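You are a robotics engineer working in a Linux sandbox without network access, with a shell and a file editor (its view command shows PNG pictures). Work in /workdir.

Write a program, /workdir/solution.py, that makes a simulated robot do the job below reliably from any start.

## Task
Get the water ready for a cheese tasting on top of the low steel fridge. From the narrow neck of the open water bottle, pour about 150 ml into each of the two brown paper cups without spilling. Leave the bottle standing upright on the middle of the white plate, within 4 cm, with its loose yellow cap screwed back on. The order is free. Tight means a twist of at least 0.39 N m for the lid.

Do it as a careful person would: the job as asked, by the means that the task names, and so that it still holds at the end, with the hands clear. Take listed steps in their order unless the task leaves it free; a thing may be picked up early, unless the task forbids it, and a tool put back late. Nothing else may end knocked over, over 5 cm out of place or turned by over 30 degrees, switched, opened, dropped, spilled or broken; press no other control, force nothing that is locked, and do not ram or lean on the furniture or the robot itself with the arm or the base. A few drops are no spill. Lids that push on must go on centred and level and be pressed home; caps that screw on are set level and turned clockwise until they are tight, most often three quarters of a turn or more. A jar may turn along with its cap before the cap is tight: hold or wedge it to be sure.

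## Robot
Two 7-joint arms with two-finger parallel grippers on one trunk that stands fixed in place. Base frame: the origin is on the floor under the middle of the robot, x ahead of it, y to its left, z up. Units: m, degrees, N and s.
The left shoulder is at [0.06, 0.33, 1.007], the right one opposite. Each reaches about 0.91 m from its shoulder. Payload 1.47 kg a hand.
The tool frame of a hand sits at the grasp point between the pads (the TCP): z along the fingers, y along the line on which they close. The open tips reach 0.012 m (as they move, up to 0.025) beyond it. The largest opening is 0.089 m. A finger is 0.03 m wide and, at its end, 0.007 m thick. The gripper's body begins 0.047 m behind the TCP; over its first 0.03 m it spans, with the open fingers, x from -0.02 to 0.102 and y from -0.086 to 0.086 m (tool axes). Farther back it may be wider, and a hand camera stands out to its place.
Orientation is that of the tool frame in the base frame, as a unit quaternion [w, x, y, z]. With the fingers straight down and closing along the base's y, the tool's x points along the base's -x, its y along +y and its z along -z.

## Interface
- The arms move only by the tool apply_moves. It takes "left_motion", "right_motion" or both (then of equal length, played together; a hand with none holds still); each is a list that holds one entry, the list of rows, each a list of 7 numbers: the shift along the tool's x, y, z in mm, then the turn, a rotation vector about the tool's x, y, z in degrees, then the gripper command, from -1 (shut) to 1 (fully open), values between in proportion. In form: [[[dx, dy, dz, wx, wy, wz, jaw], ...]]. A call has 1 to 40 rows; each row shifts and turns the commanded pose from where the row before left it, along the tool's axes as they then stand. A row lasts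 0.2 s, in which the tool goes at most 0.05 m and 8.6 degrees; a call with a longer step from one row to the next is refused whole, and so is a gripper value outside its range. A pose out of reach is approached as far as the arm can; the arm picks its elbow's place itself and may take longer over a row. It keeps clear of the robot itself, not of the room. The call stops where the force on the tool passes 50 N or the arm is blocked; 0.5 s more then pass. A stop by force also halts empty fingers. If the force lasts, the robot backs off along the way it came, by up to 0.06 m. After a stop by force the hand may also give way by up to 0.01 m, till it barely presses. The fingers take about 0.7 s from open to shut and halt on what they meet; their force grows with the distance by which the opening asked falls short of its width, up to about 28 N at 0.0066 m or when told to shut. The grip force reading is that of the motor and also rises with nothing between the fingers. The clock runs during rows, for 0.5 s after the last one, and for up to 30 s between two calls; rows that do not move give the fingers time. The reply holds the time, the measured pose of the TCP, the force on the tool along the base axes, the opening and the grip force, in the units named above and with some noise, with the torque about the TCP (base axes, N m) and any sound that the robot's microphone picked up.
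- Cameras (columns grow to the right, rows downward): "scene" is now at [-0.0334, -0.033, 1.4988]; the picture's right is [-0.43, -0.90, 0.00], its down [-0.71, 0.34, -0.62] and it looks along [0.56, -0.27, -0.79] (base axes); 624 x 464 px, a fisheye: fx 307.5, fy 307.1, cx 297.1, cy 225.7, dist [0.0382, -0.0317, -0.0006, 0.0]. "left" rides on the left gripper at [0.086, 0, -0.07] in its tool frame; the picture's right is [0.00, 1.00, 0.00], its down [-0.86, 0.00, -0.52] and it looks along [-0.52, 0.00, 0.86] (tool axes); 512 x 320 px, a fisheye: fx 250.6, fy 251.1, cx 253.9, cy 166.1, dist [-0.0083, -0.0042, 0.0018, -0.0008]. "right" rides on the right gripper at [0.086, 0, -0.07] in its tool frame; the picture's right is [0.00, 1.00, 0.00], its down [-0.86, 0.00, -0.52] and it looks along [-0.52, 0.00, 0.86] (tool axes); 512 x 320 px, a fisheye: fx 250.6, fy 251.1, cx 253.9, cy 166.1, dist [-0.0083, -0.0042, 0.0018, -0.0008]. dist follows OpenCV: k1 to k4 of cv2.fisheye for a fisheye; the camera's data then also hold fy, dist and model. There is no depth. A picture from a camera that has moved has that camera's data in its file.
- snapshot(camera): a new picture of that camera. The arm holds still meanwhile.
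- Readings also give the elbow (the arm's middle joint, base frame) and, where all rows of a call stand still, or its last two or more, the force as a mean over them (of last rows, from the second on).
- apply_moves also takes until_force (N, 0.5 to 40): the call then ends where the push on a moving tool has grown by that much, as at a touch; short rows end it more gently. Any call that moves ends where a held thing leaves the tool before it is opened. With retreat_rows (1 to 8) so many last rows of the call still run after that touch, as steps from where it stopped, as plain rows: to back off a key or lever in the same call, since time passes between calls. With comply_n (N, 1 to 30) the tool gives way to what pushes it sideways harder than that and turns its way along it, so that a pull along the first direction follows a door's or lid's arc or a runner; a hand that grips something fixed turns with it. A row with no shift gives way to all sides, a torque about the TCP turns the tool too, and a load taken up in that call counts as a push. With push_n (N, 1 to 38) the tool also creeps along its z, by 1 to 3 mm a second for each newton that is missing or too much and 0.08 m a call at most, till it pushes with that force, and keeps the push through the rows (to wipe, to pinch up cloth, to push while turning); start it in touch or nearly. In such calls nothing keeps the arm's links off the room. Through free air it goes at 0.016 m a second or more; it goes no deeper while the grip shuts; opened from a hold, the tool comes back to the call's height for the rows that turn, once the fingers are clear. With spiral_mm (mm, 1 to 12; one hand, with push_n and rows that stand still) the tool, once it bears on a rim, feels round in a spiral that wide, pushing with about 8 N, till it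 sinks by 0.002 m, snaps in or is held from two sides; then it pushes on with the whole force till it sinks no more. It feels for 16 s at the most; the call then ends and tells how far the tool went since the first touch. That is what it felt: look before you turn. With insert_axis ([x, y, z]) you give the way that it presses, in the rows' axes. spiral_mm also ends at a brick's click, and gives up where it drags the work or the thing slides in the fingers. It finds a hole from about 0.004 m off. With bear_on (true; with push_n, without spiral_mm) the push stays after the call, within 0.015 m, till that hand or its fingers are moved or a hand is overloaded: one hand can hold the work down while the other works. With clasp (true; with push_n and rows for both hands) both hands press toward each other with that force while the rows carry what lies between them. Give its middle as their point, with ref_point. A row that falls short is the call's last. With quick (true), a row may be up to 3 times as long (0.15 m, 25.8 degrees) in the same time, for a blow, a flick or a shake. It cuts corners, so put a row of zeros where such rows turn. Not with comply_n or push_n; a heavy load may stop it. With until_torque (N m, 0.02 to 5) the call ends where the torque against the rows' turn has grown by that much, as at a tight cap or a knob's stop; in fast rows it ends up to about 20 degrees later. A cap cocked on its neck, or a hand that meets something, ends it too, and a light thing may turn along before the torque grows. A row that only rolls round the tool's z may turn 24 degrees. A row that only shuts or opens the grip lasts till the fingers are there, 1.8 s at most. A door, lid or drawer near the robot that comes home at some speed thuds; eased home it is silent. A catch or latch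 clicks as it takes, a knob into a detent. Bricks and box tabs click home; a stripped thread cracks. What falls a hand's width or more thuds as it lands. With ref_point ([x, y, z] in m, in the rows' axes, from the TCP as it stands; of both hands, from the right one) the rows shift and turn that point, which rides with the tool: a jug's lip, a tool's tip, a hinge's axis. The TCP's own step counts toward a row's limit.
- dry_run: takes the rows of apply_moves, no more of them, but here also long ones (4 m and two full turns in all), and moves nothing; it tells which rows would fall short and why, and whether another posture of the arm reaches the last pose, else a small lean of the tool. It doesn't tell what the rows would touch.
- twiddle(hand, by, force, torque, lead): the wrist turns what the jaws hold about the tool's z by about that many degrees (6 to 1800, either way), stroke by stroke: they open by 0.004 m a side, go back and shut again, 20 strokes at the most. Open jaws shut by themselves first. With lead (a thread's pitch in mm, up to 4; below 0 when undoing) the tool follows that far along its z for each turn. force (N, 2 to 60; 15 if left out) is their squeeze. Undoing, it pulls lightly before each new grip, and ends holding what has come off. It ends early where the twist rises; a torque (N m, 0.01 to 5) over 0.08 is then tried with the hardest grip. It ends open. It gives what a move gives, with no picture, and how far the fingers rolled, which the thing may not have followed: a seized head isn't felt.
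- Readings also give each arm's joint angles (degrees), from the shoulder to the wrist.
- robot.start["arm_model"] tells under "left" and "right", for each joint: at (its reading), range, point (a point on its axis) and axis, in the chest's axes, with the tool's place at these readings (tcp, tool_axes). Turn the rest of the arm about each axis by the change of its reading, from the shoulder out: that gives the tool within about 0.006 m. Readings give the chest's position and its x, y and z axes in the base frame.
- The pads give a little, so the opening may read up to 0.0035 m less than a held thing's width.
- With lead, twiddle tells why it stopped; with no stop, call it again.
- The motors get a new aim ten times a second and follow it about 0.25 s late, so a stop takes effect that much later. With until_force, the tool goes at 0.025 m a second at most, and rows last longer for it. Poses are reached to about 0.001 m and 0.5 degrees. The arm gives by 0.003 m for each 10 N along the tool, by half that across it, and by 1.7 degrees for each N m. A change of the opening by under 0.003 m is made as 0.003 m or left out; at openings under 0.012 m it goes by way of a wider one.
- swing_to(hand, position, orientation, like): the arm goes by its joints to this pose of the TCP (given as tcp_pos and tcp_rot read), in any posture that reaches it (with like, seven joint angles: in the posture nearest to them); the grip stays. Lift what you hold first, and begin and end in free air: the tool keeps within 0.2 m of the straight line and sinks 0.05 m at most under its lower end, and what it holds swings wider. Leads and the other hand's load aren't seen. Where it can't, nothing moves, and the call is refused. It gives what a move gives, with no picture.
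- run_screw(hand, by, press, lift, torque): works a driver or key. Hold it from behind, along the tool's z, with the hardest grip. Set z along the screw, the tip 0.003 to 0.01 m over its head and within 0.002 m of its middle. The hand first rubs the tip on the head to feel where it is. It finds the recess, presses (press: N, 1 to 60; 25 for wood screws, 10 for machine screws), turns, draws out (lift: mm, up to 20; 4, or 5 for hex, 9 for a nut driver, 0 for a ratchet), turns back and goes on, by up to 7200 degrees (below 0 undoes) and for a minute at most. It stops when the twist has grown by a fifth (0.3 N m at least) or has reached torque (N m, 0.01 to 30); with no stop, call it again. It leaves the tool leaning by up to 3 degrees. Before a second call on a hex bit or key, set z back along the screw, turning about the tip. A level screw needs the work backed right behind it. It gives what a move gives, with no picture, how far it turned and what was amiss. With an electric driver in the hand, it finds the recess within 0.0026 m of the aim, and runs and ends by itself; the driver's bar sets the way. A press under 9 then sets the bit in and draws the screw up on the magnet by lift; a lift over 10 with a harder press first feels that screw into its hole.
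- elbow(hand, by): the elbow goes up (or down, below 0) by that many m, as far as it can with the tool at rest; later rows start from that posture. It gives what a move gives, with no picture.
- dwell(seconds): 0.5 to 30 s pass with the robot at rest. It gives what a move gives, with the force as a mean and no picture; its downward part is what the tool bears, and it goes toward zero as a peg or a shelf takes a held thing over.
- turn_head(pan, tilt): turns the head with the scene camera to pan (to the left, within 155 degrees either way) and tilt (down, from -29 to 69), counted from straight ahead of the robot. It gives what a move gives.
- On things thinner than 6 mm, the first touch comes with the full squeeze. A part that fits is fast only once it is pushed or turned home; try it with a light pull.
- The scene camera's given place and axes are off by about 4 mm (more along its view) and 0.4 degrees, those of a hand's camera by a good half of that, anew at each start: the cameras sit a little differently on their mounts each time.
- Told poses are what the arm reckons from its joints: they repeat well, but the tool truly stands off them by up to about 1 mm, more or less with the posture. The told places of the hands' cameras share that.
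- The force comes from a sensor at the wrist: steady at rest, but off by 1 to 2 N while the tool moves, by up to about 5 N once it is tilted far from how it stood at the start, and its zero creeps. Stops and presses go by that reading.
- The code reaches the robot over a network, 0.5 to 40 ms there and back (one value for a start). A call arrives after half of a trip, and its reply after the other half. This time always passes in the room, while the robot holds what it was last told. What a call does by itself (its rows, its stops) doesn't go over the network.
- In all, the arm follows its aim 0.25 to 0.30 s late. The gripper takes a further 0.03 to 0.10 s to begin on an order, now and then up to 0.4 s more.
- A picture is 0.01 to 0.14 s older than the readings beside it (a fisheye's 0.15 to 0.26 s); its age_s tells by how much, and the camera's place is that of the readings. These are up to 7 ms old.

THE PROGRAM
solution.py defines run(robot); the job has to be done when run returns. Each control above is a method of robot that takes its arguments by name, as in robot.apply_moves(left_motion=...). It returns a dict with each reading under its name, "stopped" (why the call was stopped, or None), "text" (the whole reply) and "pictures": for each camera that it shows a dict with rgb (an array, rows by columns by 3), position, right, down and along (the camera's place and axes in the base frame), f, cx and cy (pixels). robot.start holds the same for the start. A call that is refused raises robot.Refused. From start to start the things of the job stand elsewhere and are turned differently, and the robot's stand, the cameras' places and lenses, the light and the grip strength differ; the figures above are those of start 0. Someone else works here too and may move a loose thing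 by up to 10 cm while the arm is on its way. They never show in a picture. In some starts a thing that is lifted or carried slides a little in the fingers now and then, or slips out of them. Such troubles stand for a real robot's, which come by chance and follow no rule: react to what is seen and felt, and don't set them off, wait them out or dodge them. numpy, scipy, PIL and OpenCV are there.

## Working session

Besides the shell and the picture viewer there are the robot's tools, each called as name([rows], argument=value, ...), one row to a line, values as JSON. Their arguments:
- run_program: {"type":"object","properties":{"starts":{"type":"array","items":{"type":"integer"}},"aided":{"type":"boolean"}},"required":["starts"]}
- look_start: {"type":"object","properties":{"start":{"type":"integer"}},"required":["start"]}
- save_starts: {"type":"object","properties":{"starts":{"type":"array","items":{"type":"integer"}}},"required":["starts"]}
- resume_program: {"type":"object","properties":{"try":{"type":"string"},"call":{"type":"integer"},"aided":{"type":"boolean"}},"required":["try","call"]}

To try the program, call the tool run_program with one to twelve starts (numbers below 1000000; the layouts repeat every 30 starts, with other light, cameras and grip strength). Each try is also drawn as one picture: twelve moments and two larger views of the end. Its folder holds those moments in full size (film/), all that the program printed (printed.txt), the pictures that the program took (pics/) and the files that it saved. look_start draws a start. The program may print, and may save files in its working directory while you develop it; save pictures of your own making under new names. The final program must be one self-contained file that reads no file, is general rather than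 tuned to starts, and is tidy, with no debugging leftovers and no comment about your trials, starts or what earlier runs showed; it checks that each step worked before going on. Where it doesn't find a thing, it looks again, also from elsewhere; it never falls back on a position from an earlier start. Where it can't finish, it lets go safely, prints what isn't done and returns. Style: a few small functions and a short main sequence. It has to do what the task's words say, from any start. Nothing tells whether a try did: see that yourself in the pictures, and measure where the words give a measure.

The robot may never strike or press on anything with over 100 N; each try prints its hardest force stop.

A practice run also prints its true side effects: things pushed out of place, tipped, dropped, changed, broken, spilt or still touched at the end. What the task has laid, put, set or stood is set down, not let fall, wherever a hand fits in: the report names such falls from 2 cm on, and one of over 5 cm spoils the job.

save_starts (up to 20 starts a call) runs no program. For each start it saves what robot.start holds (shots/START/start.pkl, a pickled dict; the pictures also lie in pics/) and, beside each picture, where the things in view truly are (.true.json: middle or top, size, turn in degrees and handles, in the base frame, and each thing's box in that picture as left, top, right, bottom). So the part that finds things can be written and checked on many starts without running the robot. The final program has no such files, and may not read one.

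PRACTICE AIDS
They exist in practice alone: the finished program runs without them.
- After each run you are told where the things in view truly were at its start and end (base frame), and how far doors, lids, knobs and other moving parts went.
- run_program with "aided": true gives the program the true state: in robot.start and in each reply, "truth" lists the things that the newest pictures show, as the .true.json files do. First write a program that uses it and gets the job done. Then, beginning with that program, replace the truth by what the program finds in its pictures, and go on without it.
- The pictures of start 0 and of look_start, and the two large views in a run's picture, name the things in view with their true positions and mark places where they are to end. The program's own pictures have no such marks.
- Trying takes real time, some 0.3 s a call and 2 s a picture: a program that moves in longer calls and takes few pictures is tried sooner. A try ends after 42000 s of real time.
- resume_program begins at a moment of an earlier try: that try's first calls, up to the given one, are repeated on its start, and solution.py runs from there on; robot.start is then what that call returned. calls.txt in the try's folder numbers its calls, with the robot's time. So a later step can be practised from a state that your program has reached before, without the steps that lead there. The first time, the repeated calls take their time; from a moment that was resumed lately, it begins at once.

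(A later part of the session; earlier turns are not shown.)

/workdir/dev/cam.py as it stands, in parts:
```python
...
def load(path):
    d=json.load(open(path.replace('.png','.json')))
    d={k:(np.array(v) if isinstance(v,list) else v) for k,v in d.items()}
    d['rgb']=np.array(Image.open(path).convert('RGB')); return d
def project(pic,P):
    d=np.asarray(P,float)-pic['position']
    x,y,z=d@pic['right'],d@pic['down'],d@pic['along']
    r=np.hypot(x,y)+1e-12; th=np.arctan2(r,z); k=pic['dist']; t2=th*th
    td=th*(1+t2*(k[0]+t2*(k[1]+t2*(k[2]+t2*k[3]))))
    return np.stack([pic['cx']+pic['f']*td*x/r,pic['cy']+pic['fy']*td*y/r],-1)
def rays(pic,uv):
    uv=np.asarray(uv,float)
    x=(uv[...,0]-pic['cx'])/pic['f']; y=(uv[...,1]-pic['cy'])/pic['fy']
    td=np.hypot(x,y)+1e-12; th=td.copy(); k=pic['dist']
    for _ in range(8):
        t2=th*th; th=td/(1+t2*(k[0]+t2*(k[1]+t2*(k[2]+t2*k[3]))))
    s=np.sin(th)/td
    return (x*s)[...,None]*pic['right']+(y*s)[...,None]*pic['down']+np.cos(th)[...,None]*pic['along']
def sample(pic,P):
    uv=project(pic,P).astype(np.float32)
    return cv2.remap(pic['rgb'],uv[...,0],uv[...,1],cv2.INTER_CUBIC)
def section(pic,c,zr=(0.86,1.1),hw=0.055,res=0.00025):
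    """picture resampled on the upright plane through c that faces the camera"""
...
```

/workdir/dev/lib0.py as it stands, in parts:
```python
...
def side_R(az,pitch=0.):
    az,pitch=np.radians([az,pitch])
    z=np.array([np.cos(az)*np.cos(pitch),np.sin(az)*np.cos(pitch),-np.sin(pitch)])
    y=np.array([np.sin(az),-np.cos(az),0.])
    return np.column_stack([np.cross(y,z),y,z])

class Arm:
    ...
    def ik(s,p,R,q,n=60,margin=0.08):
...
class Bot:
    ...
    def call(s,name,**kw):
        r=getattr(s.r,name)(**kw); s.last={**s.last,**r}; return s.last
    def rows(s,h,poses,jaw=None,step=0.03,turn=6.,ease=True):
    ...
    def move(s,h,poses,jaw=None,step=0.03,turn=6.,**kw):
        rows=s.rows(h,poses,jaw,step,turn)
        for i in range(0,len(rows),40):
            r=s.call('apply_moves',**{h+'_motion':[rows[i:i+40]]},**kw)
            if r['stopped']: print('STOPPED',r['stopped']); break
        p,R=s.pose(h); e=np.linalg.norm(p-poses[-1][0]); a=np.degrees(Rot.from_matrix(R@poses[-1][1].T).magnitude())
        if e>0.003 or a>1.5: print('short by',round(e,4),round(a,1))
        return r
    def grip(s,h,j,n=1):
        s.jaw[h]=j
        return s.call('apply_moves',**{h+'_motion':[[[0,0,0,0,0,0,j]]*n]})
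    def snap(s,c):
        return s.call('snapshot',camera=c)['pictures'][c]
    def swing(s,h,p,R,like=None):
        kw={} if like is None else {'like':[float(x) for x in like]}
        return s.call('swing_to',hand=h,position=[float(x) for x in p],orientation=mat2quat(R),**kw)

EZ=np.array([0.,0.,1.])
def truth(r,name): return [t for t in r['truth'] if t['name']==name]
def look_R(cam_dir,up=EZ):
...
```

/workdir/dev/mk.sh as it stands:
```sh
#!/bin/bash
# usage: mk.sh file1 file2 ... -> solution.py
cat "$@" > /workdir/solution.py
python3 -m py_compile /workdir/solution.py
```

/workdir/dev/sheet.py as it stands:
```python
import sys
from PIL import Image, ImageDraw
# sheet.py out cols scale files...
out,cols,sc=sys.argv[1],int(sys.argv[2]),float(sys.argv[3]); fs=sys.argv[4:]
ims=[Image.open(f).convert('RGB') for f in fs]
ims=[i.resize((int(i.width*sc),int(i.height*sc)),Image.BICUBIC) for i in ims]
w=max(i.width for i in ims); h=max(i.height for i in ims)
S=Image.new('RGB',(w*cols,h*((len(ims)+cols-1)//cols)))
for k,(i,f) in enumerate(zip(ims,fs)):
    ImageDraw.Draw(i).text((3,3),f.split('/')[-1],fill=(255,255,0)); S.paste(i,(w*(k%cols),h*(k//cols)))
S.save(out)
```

View /workdir/view/a.png

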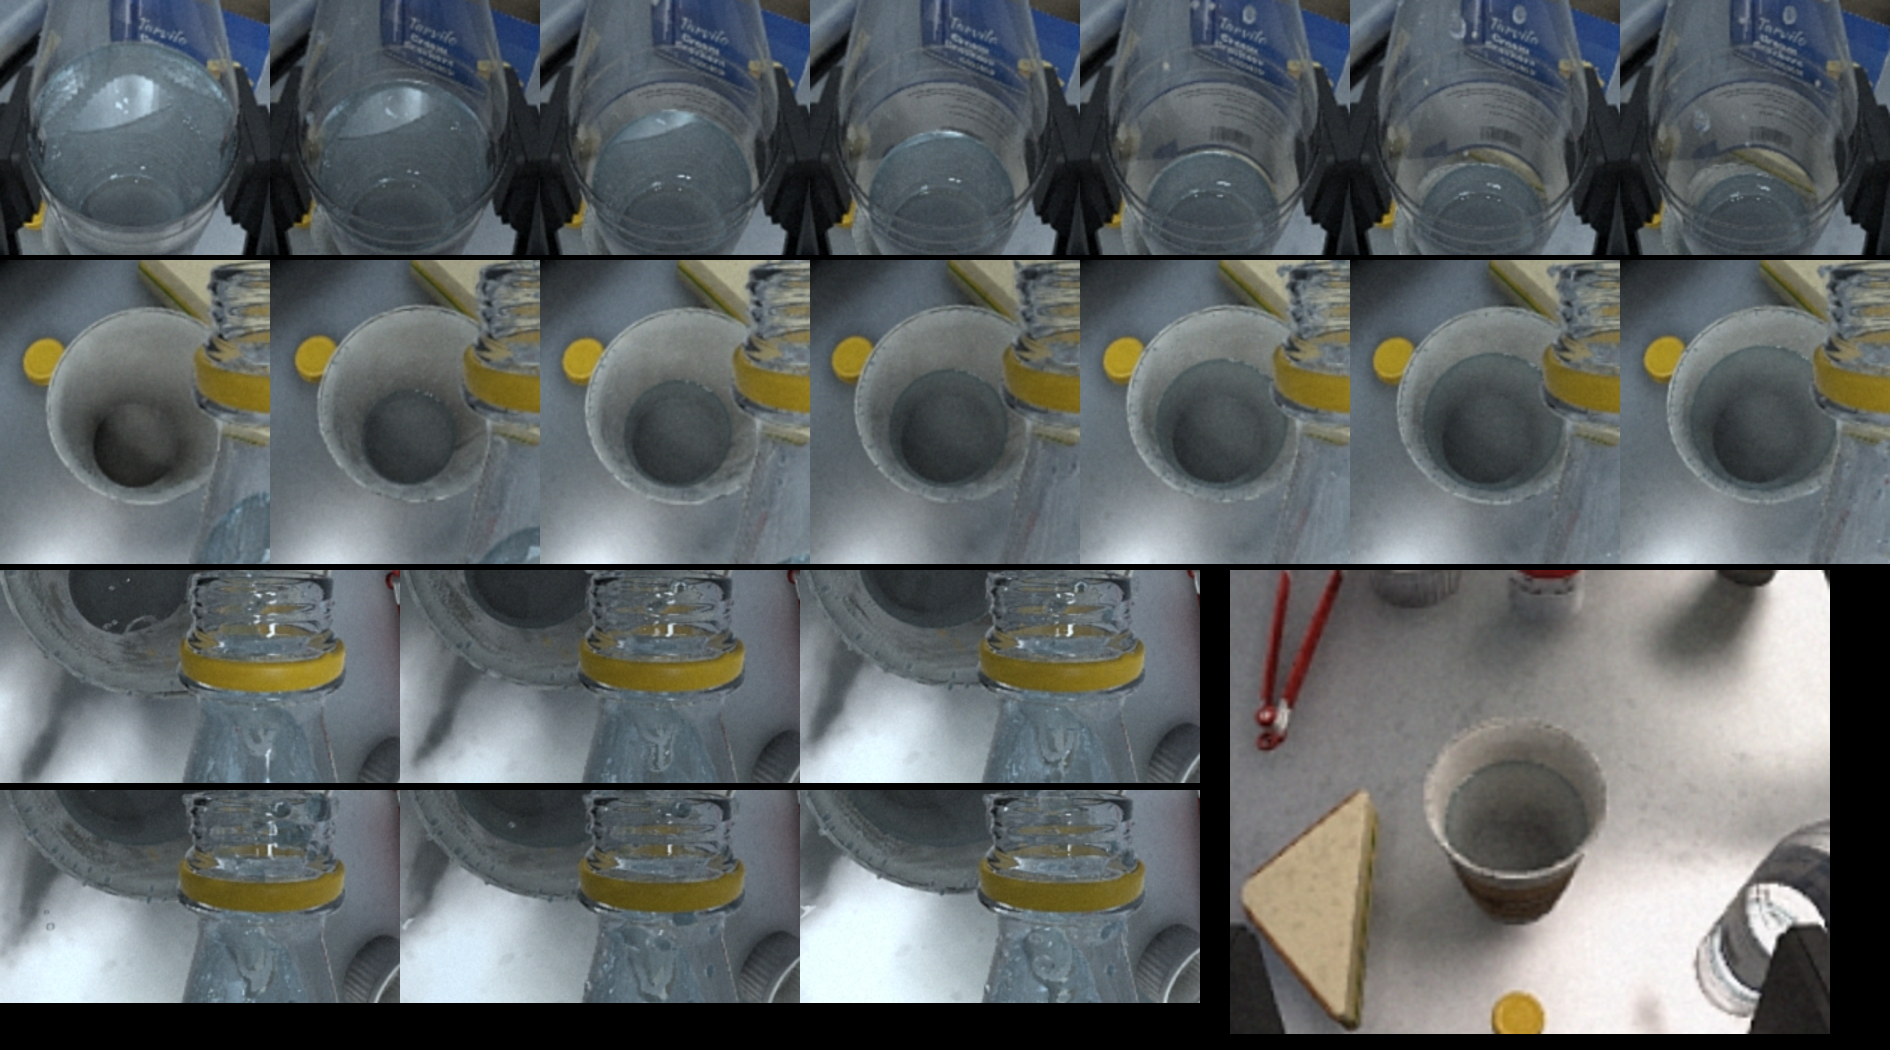

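```bash
cd /workdir; cat > dev/fitlev.py <<'EOF'
import sys; sys.path.insert(0,'dev')
from cam import *
from scipy.optimize import minimize
from scipy.ndimage import map_coordinates, gaussian_filter
np.set_printoptions(precision=4,suppress=True,linewidth=200)
P='runs/006_start1/pics/'
A=np.linspace(0,2*np.pi,120,endpoint=False); C=np.stack([np.cos(A),np.sin(A),0*A],1)
def feat(pic):
    f=gaussian_filter(pic['rgb'].astype(float),(0.7,0.7,0))+3; L=np.log(f)
    return L[...,2]-L[...,0], L.mean(2)
def at(img,pic,X):
    uv=project(pic,X); return map_coordinates(img,[uv[...,1],uv[...,0]],order=1,mode='nearest')
def step(pic,img,c,r,d=0.0012): return at(img,pic,c+C*(r-d))-at(img,pic,c+C*(r+d))
rows=[]
for f in ['065','105','144','181','218','254','290']:
    pic=load(P+f+'_right.png'); ch,L=feat(pic)
    uv=project(pic,np.array([0.663,0.03,0.982])+C*0.044); ok=uv[:,0]<185
    best=min((minimize(lambda x:-np.clip(step(pic,L,np.array([x[0],x[1],0.981])/[1000,1000,1],x[2]/1000)[ok],-.15,.15).mean(),[663+a,30+b,45],method='Nelder-Mead',options=dict(initial_simplex=np.array([663+a,30+b,45])+np.vstack([np.zeros(3),np.eye(3)]))) for a in(-1,1) for b in (-1,1)),key=lambda r:r.fun)
    cx,cy=best.x[:2]/1000
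    res=[]
    for z in np.arange(0.87,0.97,0.001):
        for r in np.arange(0.024,0.042,0.00025):
            c=np.array([cx,cy,z]); ok=project(pic,c+C*r)[:,0]<190
            res.append((np.clip(step(pic,ch,c,r)-0.5*step(pic,L,c,r),-.15,.15)[ok].mean(),z,r))
    s,z,r=max(res); print(f,best.x,round(best.fun,3),'water',round(s,3),round((z-0.87)*1000,1),round(r*1000,2),pic['position'])
    hs=np.arange(0.112,0.0,-0.0005); X=np.array([cx,cy,0.87])+C[None]*(0.0285+hs*0.125)[:,None,None]+hs[:,None,None]*[0,0,1]
    rows.append(cv2.resize(sample(pic,X),None,fx=2,fy=2))
Image.fromarray(np.hstack(rows)).save('view/a.png')
EOF
python3 dev/fitlev.py
```

```text
065 [663.3297  28.8767  44.8885] -0.142 water 0.081 25.0 29.0 [0.6148 0.0015 1.1581]
105 [664.0394  28.3994  45.1621] -0.123 water 0.133 24.0 30.75 [0.6154 0.0014 1.1578]
144 [663.3355  28.4229  44.9579] -0.136 water 0.146 43.0 32.25 [0.6162 0.0019 1.1585]
181 [663.6399  29.2131  45.0502] -0.134 water 0.145 54.0 34.0 [0.6153 0.0016 1.1574]
218 [663.4322  28.6449  44.9508] -0.125 water 0.148 66.0 35.5 [0.6143 0.0013 1.1573]
254 [662.9982  28.8906  44.7549] -0.138 water 0.149 76.0 36.25 [0.6144 0.0027 1.1571]
290 [662.8605  28.8673  44.9609] -0.136 water 0.149 82.0 37.0 [0.6154 0.002  1.1575]
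```

View /workdir/view/a.png

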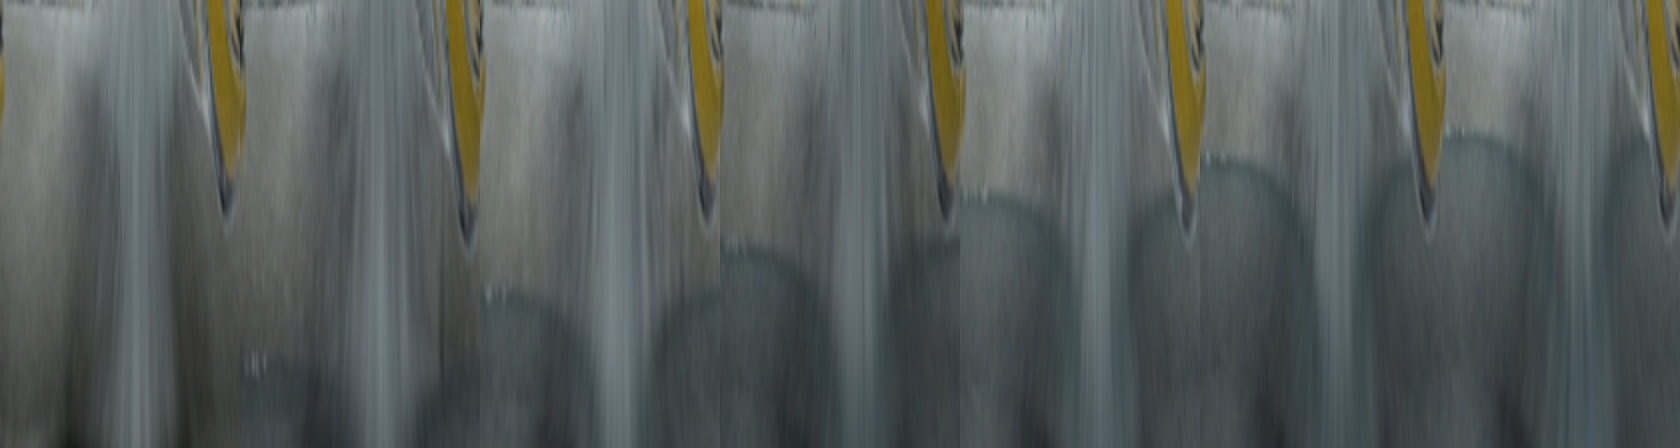

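```bash
cd /workdir; cat > dev/fitlev2.py <<'EOF'
exec(open('dev/fitlev.py').read().split('rows=[]')[0])
from lib0 import side_R
def yellow(pic):
    f=pic['rgb'].astype(float)+3; return np.clip((np.minimum(f[...,0],f[...,1]*1.15)-f[...,2])/f.max(2),0,1)
rows=[]
for f in ['083','122','160','197','233','269','305']:
    pic=load(P+f+'_right.png'); ch,L=feat(pic); Y=gaussian_filter(yellow(pic),0.7)
    R=side_R(30,10); tcp=pic['position']-R@[0.086,0,-0.07]
    def ring(x):
        c=tcp+np.array(x[:3])/1000; d=pic['position']-c; m=(C@d)>0.0156
        X=c+C[m]*0.0156; e=np.array([0,0,1.])
        return -(at(Y,pic,X+e*0.0018)+at(Y,pic,X-e*0.0018)-at(Y,pic,X+e*0.003)-at(Y,pic,X-e*0.003)).mean()
    ys,xs=np.nonzero(Y[30:110,180:340]>0.35); r=rays(pic,np.stack([xs+180,ys+30],1))
    az=np.arctan2(r[:,1],r[:,0]); lo,hi=np.percentile(az,[0.3,99.7]); D=0.0156/np.sin((hi-lo)/2); m=(hi+lo)/2
    mid=np.abs(az-m)<0.05; el=np.median(r[mid,2]/np.hypot(r[mid,0],r[mid,1]))
    c=pic['position']+[D*np.cos(m),D*np.sin(m),el*(D-0.0156)]
    base=c-[0,0,0.197]
    res=[]
    for z in np.arange(0.02,0.15,0.0005):
        for r in [0.030,0.0305,0.031,0.0315]:
            cc=base+[0,0,z]; far=(C@np.array([np.cos(m),np.sin(m),0]))>-0.2
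            res.append((np.clip(step(pic,ch,cc,r),-.15,.15)[far].mean(),z,r))
    print(f,(c-tcp)*1000,round(D,4),[np.round(max(x for x in res if x[2]==r),4) for r in [0.030,0.0305,0.031,0.0315]])
    hs=np.arange(0.15,0.0,-0.0005); Cc=np.stack([np.cos(m+A-np.pi),np.sin(m+A-np.pi),0*A],1); X=base+Cc[None]*0.031+hs[:,None,None]*[0,0,1]
    rows.append(cv2.resize(sample(pic,X),None,fx=2,fy=2))
Image.fromarray(np.hstack(rows)).save('view/a.png')
EOF
python3 dev/fitlev2.py
```

```text
083 [ 9.6197  4.6539 78.255 ] 0.0647 [array([0.0478, 0.129 , 0.03  ]), array([0.0428, 0.1285, 0.0305]), array([0.0385, 0.1485, 0.031 ]), array([0.0437, 0.148 , 0.0315])]
122 [ 9.5627  5.1793 78.2895] 0.0649 [array([0.0638, 0.1195, 0.03  ]), array([0.064 , 0.119 , 0.0305]), array([0.0623, 0.1185, 0.031 ]), array([0.0605, 0.118 , 0.0315])]
160 [ 9.3783  5.2051 78.2469] 0.0647 [array([0.1377, 0.0835, 0.03  ]), array([0.1368, 0.0825, 0.0305]), array([0.134 , 0.0815, 0.031 ]), array([0.131 , 0.081 , 0.0315])]
197 [ 9.3723  5.0246 78.1941] 0.0646 [array([0.114, 0.066, 0.03 ]), array([0.1144, 0.0645, 0.0305]), array([0.1136, 0.0635, 0.031 ]), array([0.1105, 0.0625, 0.0315])]
233 [ 9.3543  5.0757 78.125 ] 0.0646 [array([0.1297, 0.0465, 0.03  ]), array([0.1309, 0.0455, 0.0305]), array([0.1318, 0.044 , 0.031 ]), array([0.1319, 0.043 , 0.0315])]
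269 [ 9.3072  5.0929 78.3099] 0.0646 [array([0.1145, 0.035 , 0.03  ]), array([0.1132, 0.034 , 0.0305]), array([0.1124, 0.0325, 0.031 ]), array([0.1117, 0.0315, 0.0315])]
305 [ 9.4476  4.7317 78.4167] 0.0646 [array([0.1187, 0.023 , 0.03  ]), array([0.1179, 0.022 , 0.0305]), array([0.1157, 0.0205, 0.031 ]), array([0.1116, 0.02  , 0.0315])]
```

View /workdir/view/a.png

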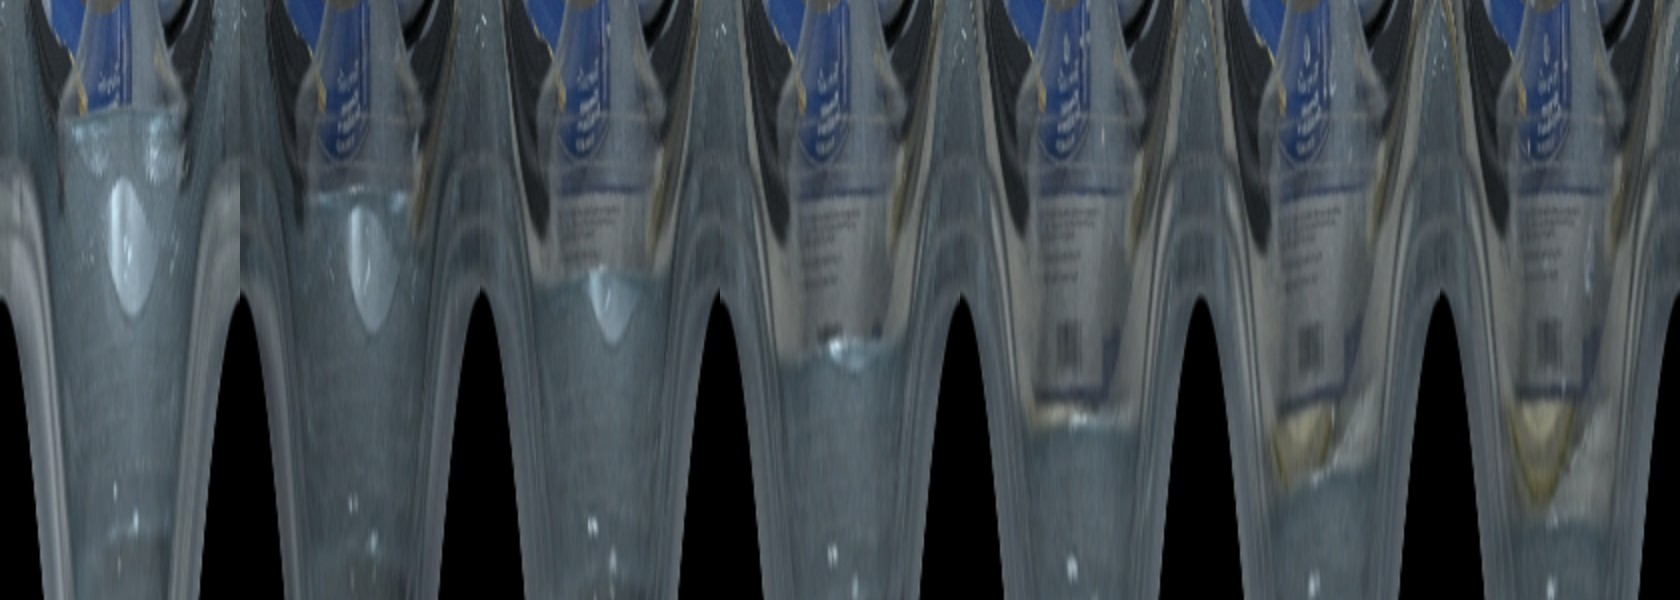

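```bash
cd /workdir; python3 - <<'EOF'
import sys; sys.path.insert(0,'dev')
from cam import *
P='runs/006_start1/pics/'
ims=[section(load(f),c,zr=(0.85,1.1)) for f,c in [(P+'005_right.png',(0.522,0.086)),(P+'324_right.png',(0.522,0.089)),('runs/005_start1/pics/205_right.png',(0.525,0.086)),(P+'328_left.png',(0.663,0.03))]]
Image.fromarray(np.hstack(ims)).save('view/a.png')
for f in [P+'005_right.png',P+'324_right.png','runs/005_start1/pics/205_right.png',P+'328_left.png']: print(load(f)['position'])
EOF
```

```text
[ 3.7240e-01 -5.0000e-04  1.1056e+00]
[3.720e-01 6.000e-04 1.105e+00]
[0.389  0.0087 1.1008]
[0.6602 0.1883 1.2713]
```

View /workdir/view/a.png

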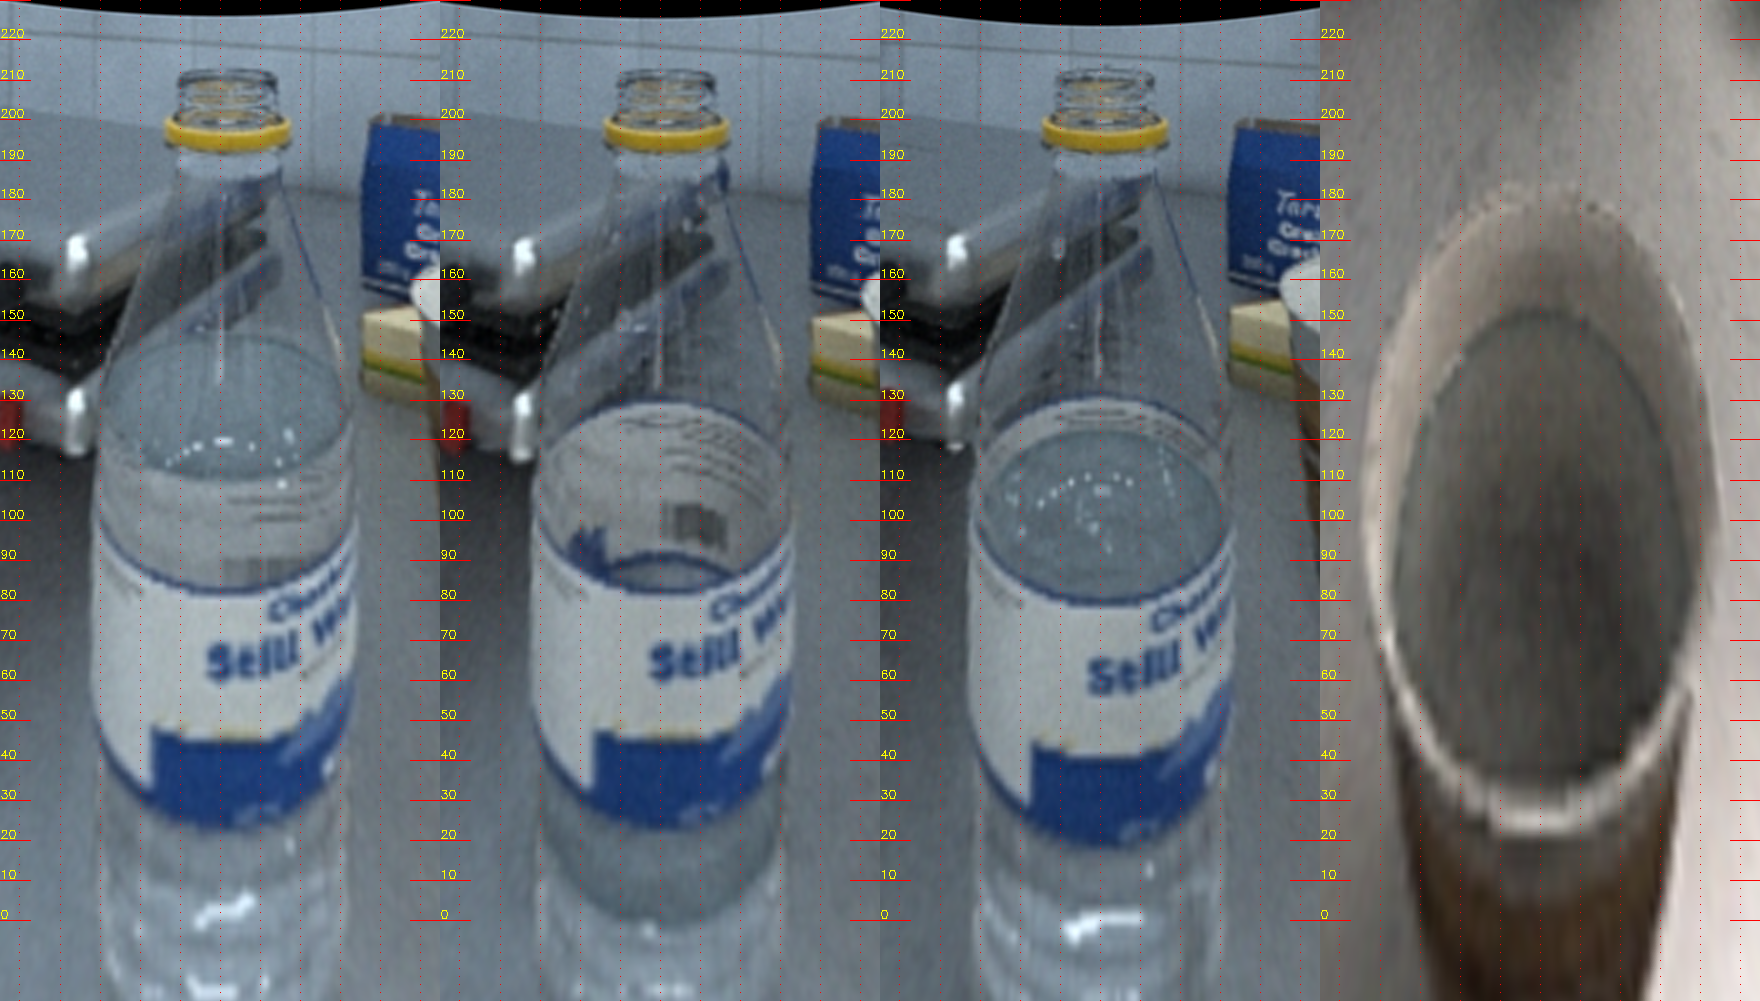

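```bash
cd /workdir; python3 - <<'EOF'
s=open('dev/lib0.py').read()
s=s.replace("r=getattr(s.r,name)(**kw); s.last={**s.last,**r}; return s.last","t=time.time(); c=s.last['clock']; r=getattr(s.r,name)(**kw); s.last={**s.last,**r}\n        open('timing.txt','a').write(f\"{name} {s.last['clock']:.1f} sim {s.last['clock']-c:.1f} real {time.time()-t:.1f}\\n\"); return s.last")
s+='''
def extra(r):
    return [l for l in r['text'].split('\\n') if not l.startswith(('left_','right_','chest','head','clock'))]
def st(B,h):
    r=B.last; return (r['clock'],r[h+'_tcp_pos'],r[h+'_contact_force'],r[h+'_moment'],r[h+'_grip_width'],r[h+'_finger_force'],r[h+'_joint angles'],r['stopped'],extra(r))
'''
open('dev/lib0.py','w').write(s)
EOF
cat > dev/e4.py <<'EOF'
def run(robot):
    np.set_printoptions(precision=3,suppress=True,linewidth=200)
    B=Bot(robot); J=lambda w:w/0.0445-1
    AR=Arm(robot.start,'right'); AL=Arm(robot.start,'left')
    b=np.array(truth(robot.start,'water bottle')[0]['centre']); plate=np.array(truth(robot.start,'tasting plate')[0]['centre'])
    B.call('turn_head',pan=0,tilt=45)
    for h,A,sg in (('left',AL,1),('right',AR,-1)):
        for k,y in enumerate((0.14,0.20,0.26,0.32)):
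            p=np.array([0.45,sg*y,1.25]); R=side_R(-sg*15,30)
            if k==0:
                q,ok=A.ik(p,R,np.radians([20,-10,0,100,0,0,0])); B.swing(h,p,R,np.degrees(q)); print(ok,B.q(h))
            else: B.move(h,[(p,R)])
            B.snap(h)
    B.snap('scene'); print(B.q('left'),B.q('right'),B.last['left_elbow'])
    cap=np.array(truth(B.last,'lid')[0]['centre']); print(cap)
    d=robot.dry_run(right_motion=[[[0,0,500,0,0,0,1]]]); print({k:v for k,v in d.items() if k not in('truth',)})
    d=robot.dry_run(right_motion=[[[0,0,50,0,0,0,1]]]); print({k:v for k,v in d.items() if k not in('truth',)})
    R=side_R(20,5); g=np.array([b[0],b[1],0.87+0.118])-0.004*R[:,2]
    B.move('right',[(g-0.04*R[:,2]+[0,0,0.13],R)]); B.snap('right')
    B.move('right',[(g-0.02*R[:,2]+[0,0,0.03],R)]); B.snap('right')
    B.move('right',[(g,R)],step=0.015); B.grip('right',J(0.05)); print(st(B,'right')); B.snap('right')
    Rl=side_R(-60,90)
    pc=np.array([cap[0],cap[1],0.8975])
    B.move('left',[(np.array([0.6,0.2,1.15]),Rl),(pc+[0,0,0.12],Rl)],jaw=J(0.052),step=0.04,turn=8); B.snap('left')
    B.move('left',[(pc+[0,0,0.03],Rl)]); B.snap('left')
    B.move('left',[(pc,Rl)],step=0.01,until_force=5); print(st(B,'left'))
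    B.grip('left',J(0.027)); print(st(B,'left')); B.snap('left')
    B.move('left',[(pc+[0,0,0.25],Rl)]); B.snap('left'); print(truth(B.last,'lid'),st(B,'left'))
    b=np.array(truth(B.last,'water bottle')[0]['centre']); print(b)
    top=np.array([b[0],b[1],1.083+0.0275]); Rl=side_R(20,90)
    B.move('left',[(top+[0,0,0.04],Rl)]); B.snap('left'); print(st(B,'left'))
    B.move('left',[(top+[0,0,0.008],Rl)],step=0.01); B.snap('left'); B.snap('right'); B.snap('scene'); print(st(B,'left'),truth(B.last,'lid'),truth(B.last,'water bottle'))
    B.move('left',[(top-[0,0,0.016],Rl)],step=0.002,until_force=4); print('SET',st(B,'left')); B.snap('right'); print(truth(B.last,'lid'))
    B.call('twiddle',hand='left',by=720,force=15,torque=0.5,lead=3); print('TW',st(B,'left'),st(B,'right')); B.snap('right'); B.snap('scene'); print(truth(B.last,'lid'),truth(B.last,'water bottle'))
EOF
dev/mk.sh dev/lib0.py dev/e4.py
```

```text
(no output)
```

run_program(starts=[4], aided=true)

```text
start 4: the program crashed; ended at 16 s after 18 calls; force stops 0; side effects: none; picture: runs/007_start4/film.png
truly, at the start (base frame, m): water bottle middle [0.474, 0.03, 0.976], turned 27.0 degrees; paper cup middle [0.691, -0.044, 0.926], turned 35.0 degrees; paper cup middle [0.479, -0.124, 0.926], turned -31.0 degrees; tasting plate middle [0.548, 0.316, 0.88], turned -27.0 degrees
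truly, at the end (base frame, m): water bottle middle [0.474, 0.03, 0.976], turned 27.0 degrees; paper cup middle [0.691, -0.044, 0.926], turned 35.0 degrees; paper cup middle [0.479, -0.124, 0.926], turned -31.0 degrees; tasting plate middle [0.548, 0.316, 0.88], turned -27.0 degrees
truly, parts that move: sandwich press switch turns from -7 (shut) to 7 (open) degrees: -7 at the start, -7 to -7 on the way, -7 at the end; dial turns from 0 (shut) to 355 (open) degrees: 0 at the start, 0 to 0 on the way, 0 at the end
True [ 14.5 -44.3  10.8 137.1  -5.1  27.2  14.7]
True [ 14.  -44.3  11.1 137.1  -4.5  27.6  14.4]
[ 19.5 -54.6 -15.4 140.8  -5.1  33.   -8.7] [ 19.8 -54.5 -15.8 140.6  -4.5  33.3  -9.6] [-0.133, 0.413, 1.2179]
Traceback (most recent call last):
  File "solution.py", line 128, in run
    cap=np.array(truth(B.last,'lid')[0]['centre']); print(cap)
                 ~~~~~~~~~~~~~~~~~~~^^^
IndexError: list index out of range
```

```bash
cd /workdir; R=$(ls -d runs/* | tail -1); ls $R; head -c 1800 $R/printed.txt; echo; cat $R/timing.txt | awk '{printf "%s:%s/%s ",substr($1,1,5),$4,$6}'; python3 dev/sheet.py view/a.png 4 0.9 $(ls $R/pics/*_{left,right}.png | grep -v 000_ | sort | tail -n +7)
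```

```text
calls.txt
film
film.png
pics
printed.txt
solution.py
timing.txt
True [ 14.5 -44.3  10.8 137.1  -5.1  27.2  14.7]
True [ 14.  -44.3  11.1 137.1  -4.5  27.6  14.4]
[ 19.5 -54.6 -15.4 140.8  -5.1  33.   -8.7] [ 19.8 -54.5 -15.8 140.6  -4.5  33.3  -9.6] [-0.133, 0.413, 1.2179]
Traceback (most recent call last):
  File "solution.py", line 128, in run
    cap=np.array(truth(B.last,'lid')[0]['centre']); print(cap)
                 ~~~~~~~~~~~~~~~~~~~^^^
IndexError: list index out of range

turn_:1.2/1.5 swing:3.8/4.8 snaps:0.0/0.7 apply:1.5/2.0 snaps:0.0/0.6 apply:1.0/1.2 snaps:0.0/0.6 apply:1.3/1.4 snaps:0.0/0.6 swing:3.8/4.2 snaps:0.0/0.8 apply:1.0/1.0 snaps:0.0/0.5 apply:1.2/1.2 snaps:0.0/0.5 apply:1.2/1.2 snaps:0.0/0.5 snaps:0.0/0.7 
```

```bash
cd /workdir; python3 - <<'EOF'
s=open('dev/lib0.py').read()
s=s.replace("s.last={**s.last,**r}\n","s.last={**s.last,**r}\n        for n in set(t['name'] for t in r.get('truth',[])): KNOWN[n]=[t for t in r['truth'] if t['name']==n]\n")
s=s.replace("def truth(r,name): return [t for t in r['truth'] if t['name']==name]","KNOWN={}\ndef truth(r,name): return [t for t in r['truth'] if t['name']==name] or KNOWN.get(name)")
open('dev/lib0.py','w').write(s)
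EOF
dev/mk.sh dev/lib0.py dev/e4.py; R=runs/007_start4; python3 dev/sheet.py view/a.png 3 1 $(ls $R/pics/*_{left,right}.png | grep -v 000_ | sort | sed -n '1p;4p;5p;8p') $(ls $R/pics/*scene.png | tail -1)
```

```text
(no output)
```

View /workdir/view/a.png

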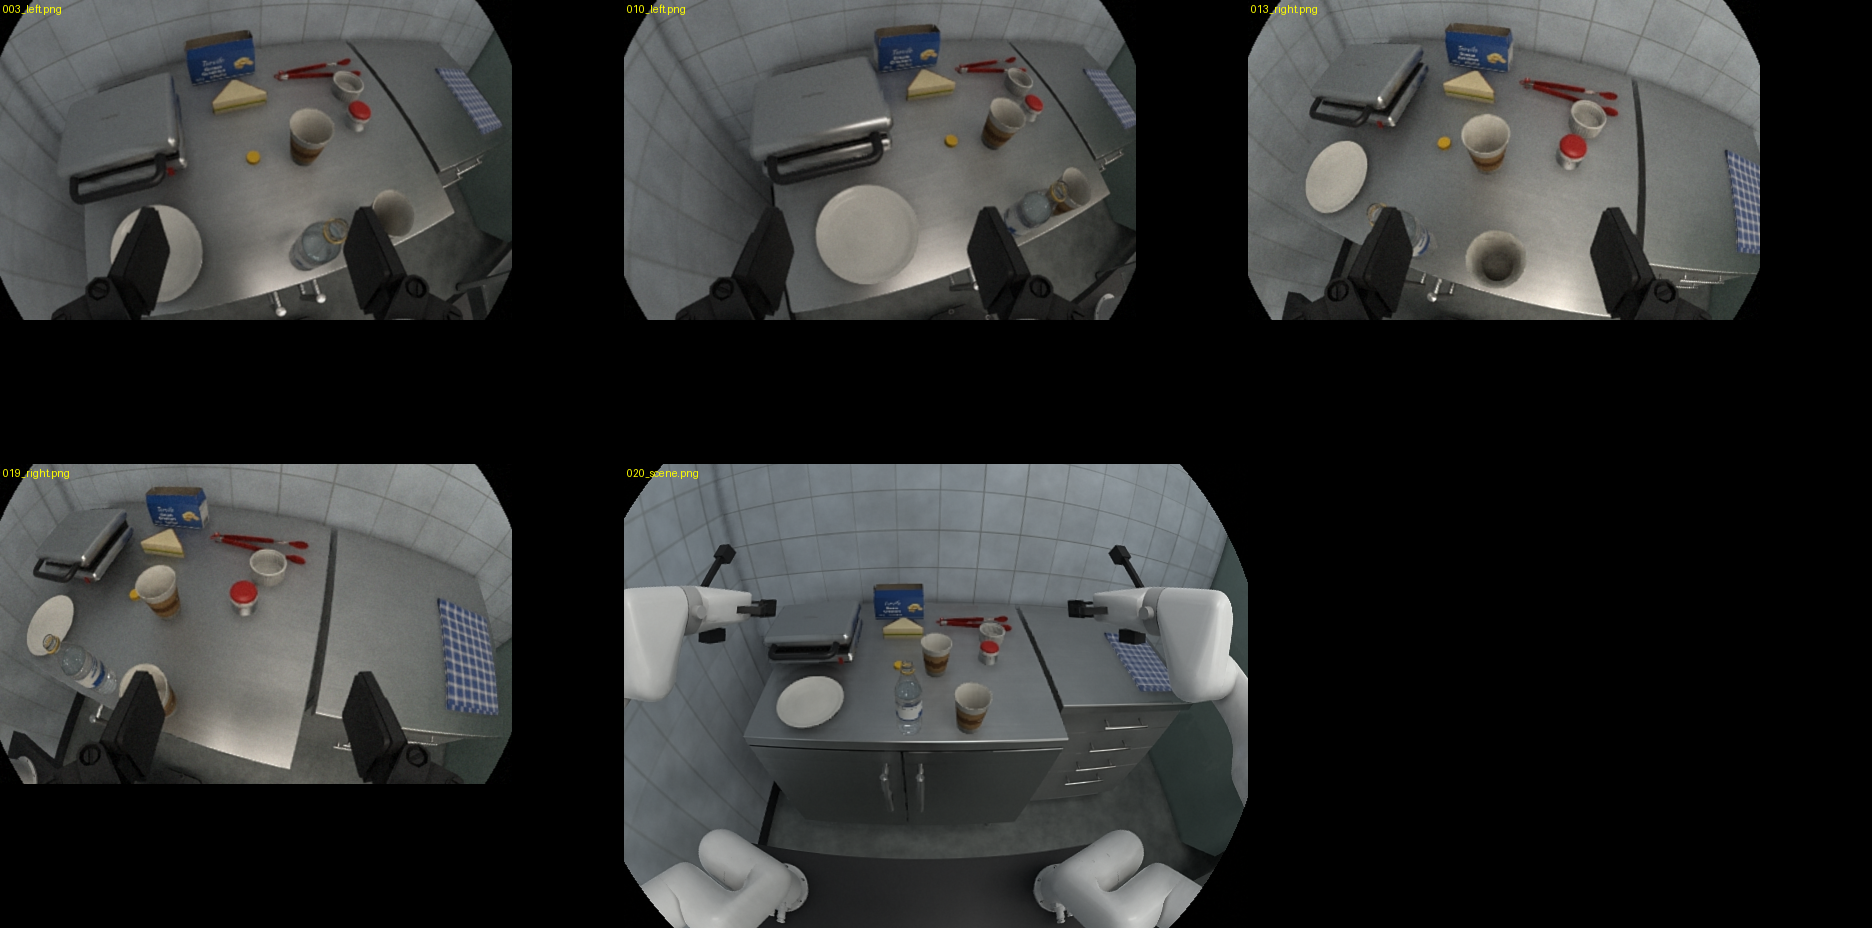

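run_program(starts=[4], aided=true)

```text
start 4: the program crashed; ended at 16 s after 18 calls; force stops 0; side effects: none; picture: runs/008_start4/film.png
truly, at the start (base frame, m): water bottle middle [0.474, 0.03, 0.976], turned 27.0 degrees; paper cup middle [0.691, -0.044, 0.926], turned 35.0 degrees; paper cup middle [0.479, -0.124, 0.926], turned -31.0 degrees; tasting plate middle [0.548, 0.316, 0.88], turned -27.0 degrees
truly, at the end (base frame, m): water bottle middle [0.474, 0.03, 0.976], turned 27.0 degrees; paper cup middle [0.691, -0.044, 0.926], turned 35.0 degrees; paper cup middle [0.479, -0.124, 0.926], turned -31.0 degrees; tasting plate middle [0.548, 0.316, 0.88], turned -27.0 degrees; sandwich press switch middle [0.709, 0.253, 0.898], turned to -7.0 degrees (shut -7.0, open 7.0)
truly, parts that move: sandwich press switch turns from -7 (shut) to 7 (open) degrees: -7 at the start, -7 to -7 on the way, -7 at the end; dial turns from 0 (shut) to 355 (open) degrees: 0 at the start, 0 to 0 on the way, 0 at the end
True [ 14.5 -44.3  10.8 137.1  -5.1  27.2  14.7]
True [ 14.2 -44.2  11.1 137.   -5.   27.6  14.5]
[ 19.6 -54.8 -15.5 141.1  -5.1  32.9  -8.8] [ 19.5 -54.6 -15.5 140.8  -5.   33.   -9.2] [-0.133, 0.4141, 1.217]
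Traceback (most recent call last):
  File "solution.py", line 130, in run
    cap=np.array(truth(B.last,'lid')[0]['centre']); print(cap)
                 ~~~~~~~~~~~~~~~~~~~^^^
TypeError: 'NoneType' object is not subscriptable
```

```bash
cd /workdir; cat > dev/top.py <<'EOF'
import sys,pickle; sys.path.insert(0,'dev')
from cam import *
def top(pic,z,xr=(-0.1,1.1),yr=(-0.6,0.9),res=0.004,grid=True):
    X,Y=np.meshgrid(np.arange(xr[1],xr[0],-res),np.arange(yr[1],yr[0],-res),indexing='ij')
    im=sample(pic,np.stack([X,Y,0*X+z],-1)).copy()
    im=np.clip(im*1.5,0,255).astype(np.uint8)
    if grid:
        for y in np.arange(-0.4,0.81,0.2):
            c=int((yr[1]-y)/res); im[::4,c]=(255,0,0); cv2.putText(im,'%.1f'%y,(c,10),0,0.35,(255,255,0))
        for x in np.arange(0,1.01,0.2):
            r=int((xr[1]-x)/res); im[r,::4]=(255,0,0); cv2.putText(im,'%.1f'%x,(0,r),0,0.35,(255,255,0))
    return im
if __name__=='__main__':
    rows=[]
    for z in (0.87,0.0):
        rows.append(np.hstack([top(pickle.load(open(f'shots/{s}/start.pkl','rb'))['pictures']['left'],z) for s in (0,5,20,26,2)]))
    Image.fromarray(np.vstack(rows)).save('view/a.png')
EOF
python3 dev/top.py
```

```text
(no output)
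```

View /workdir/view/a.png

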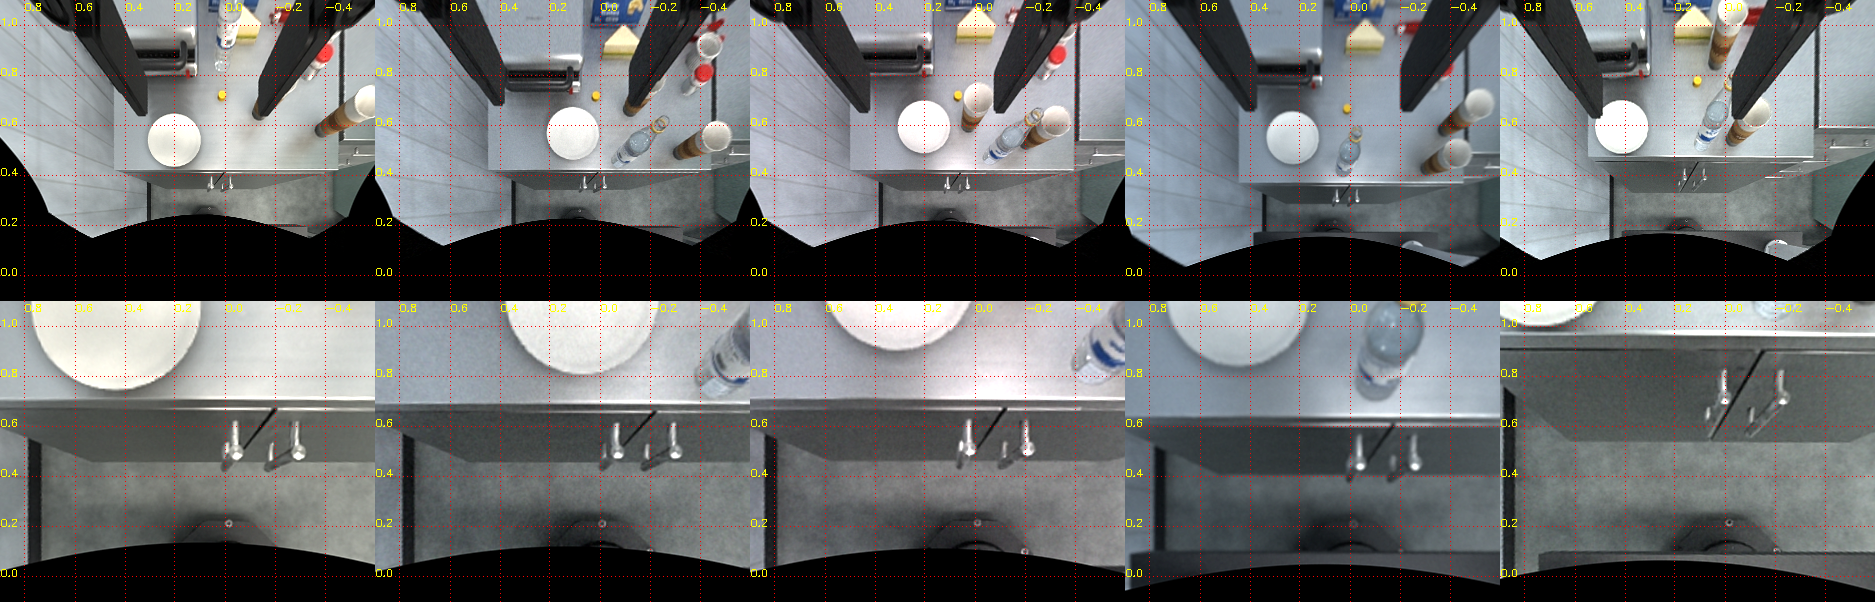

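```bash
cd /workdir; cat > dev/e5.py <<'EOF'
def run(robot):
    B=Bot(robot); pics=[]
    P=lambda sg,y:(np.array([0.40,sg*y,1.27]),side_R(-sg*20,35))
    B.call('turn_head',pan=0,tilt=45)
    for h,sg in (('left',1),('right',-1)):
        B.swing(h,*P(sg,0.31),[20,-30,0,120,0,30,0])
    for k,y in enumerate((0.31,0.22,0.13)):
        if k:
            L=B.rows('left',[P(1,y)],step=0.031); R=B.rows('right',[P(-1,y)],step=0.031); z=[[0,0,0,0,0,0,1]]
            n=max(len(L),len(R))+1
            B.call('apply_moves',left_motion=[L+z*(n-len(L))],right_motion=[R+z*(n-len(R))])
        else: B.call('dwell',seconds=0.5); pics.append(B.snap('scene'))
        pics+= [B.snap('left'),B.snap('right')]
    pickle.dump((pics,{k:v for k,v in B.last.items() if k!='pictures'}),open('survey.pkl','wb'))
EOF
dev/mk.sh dev/lib0.py dev/e5.py
```

```text
(no output)
```

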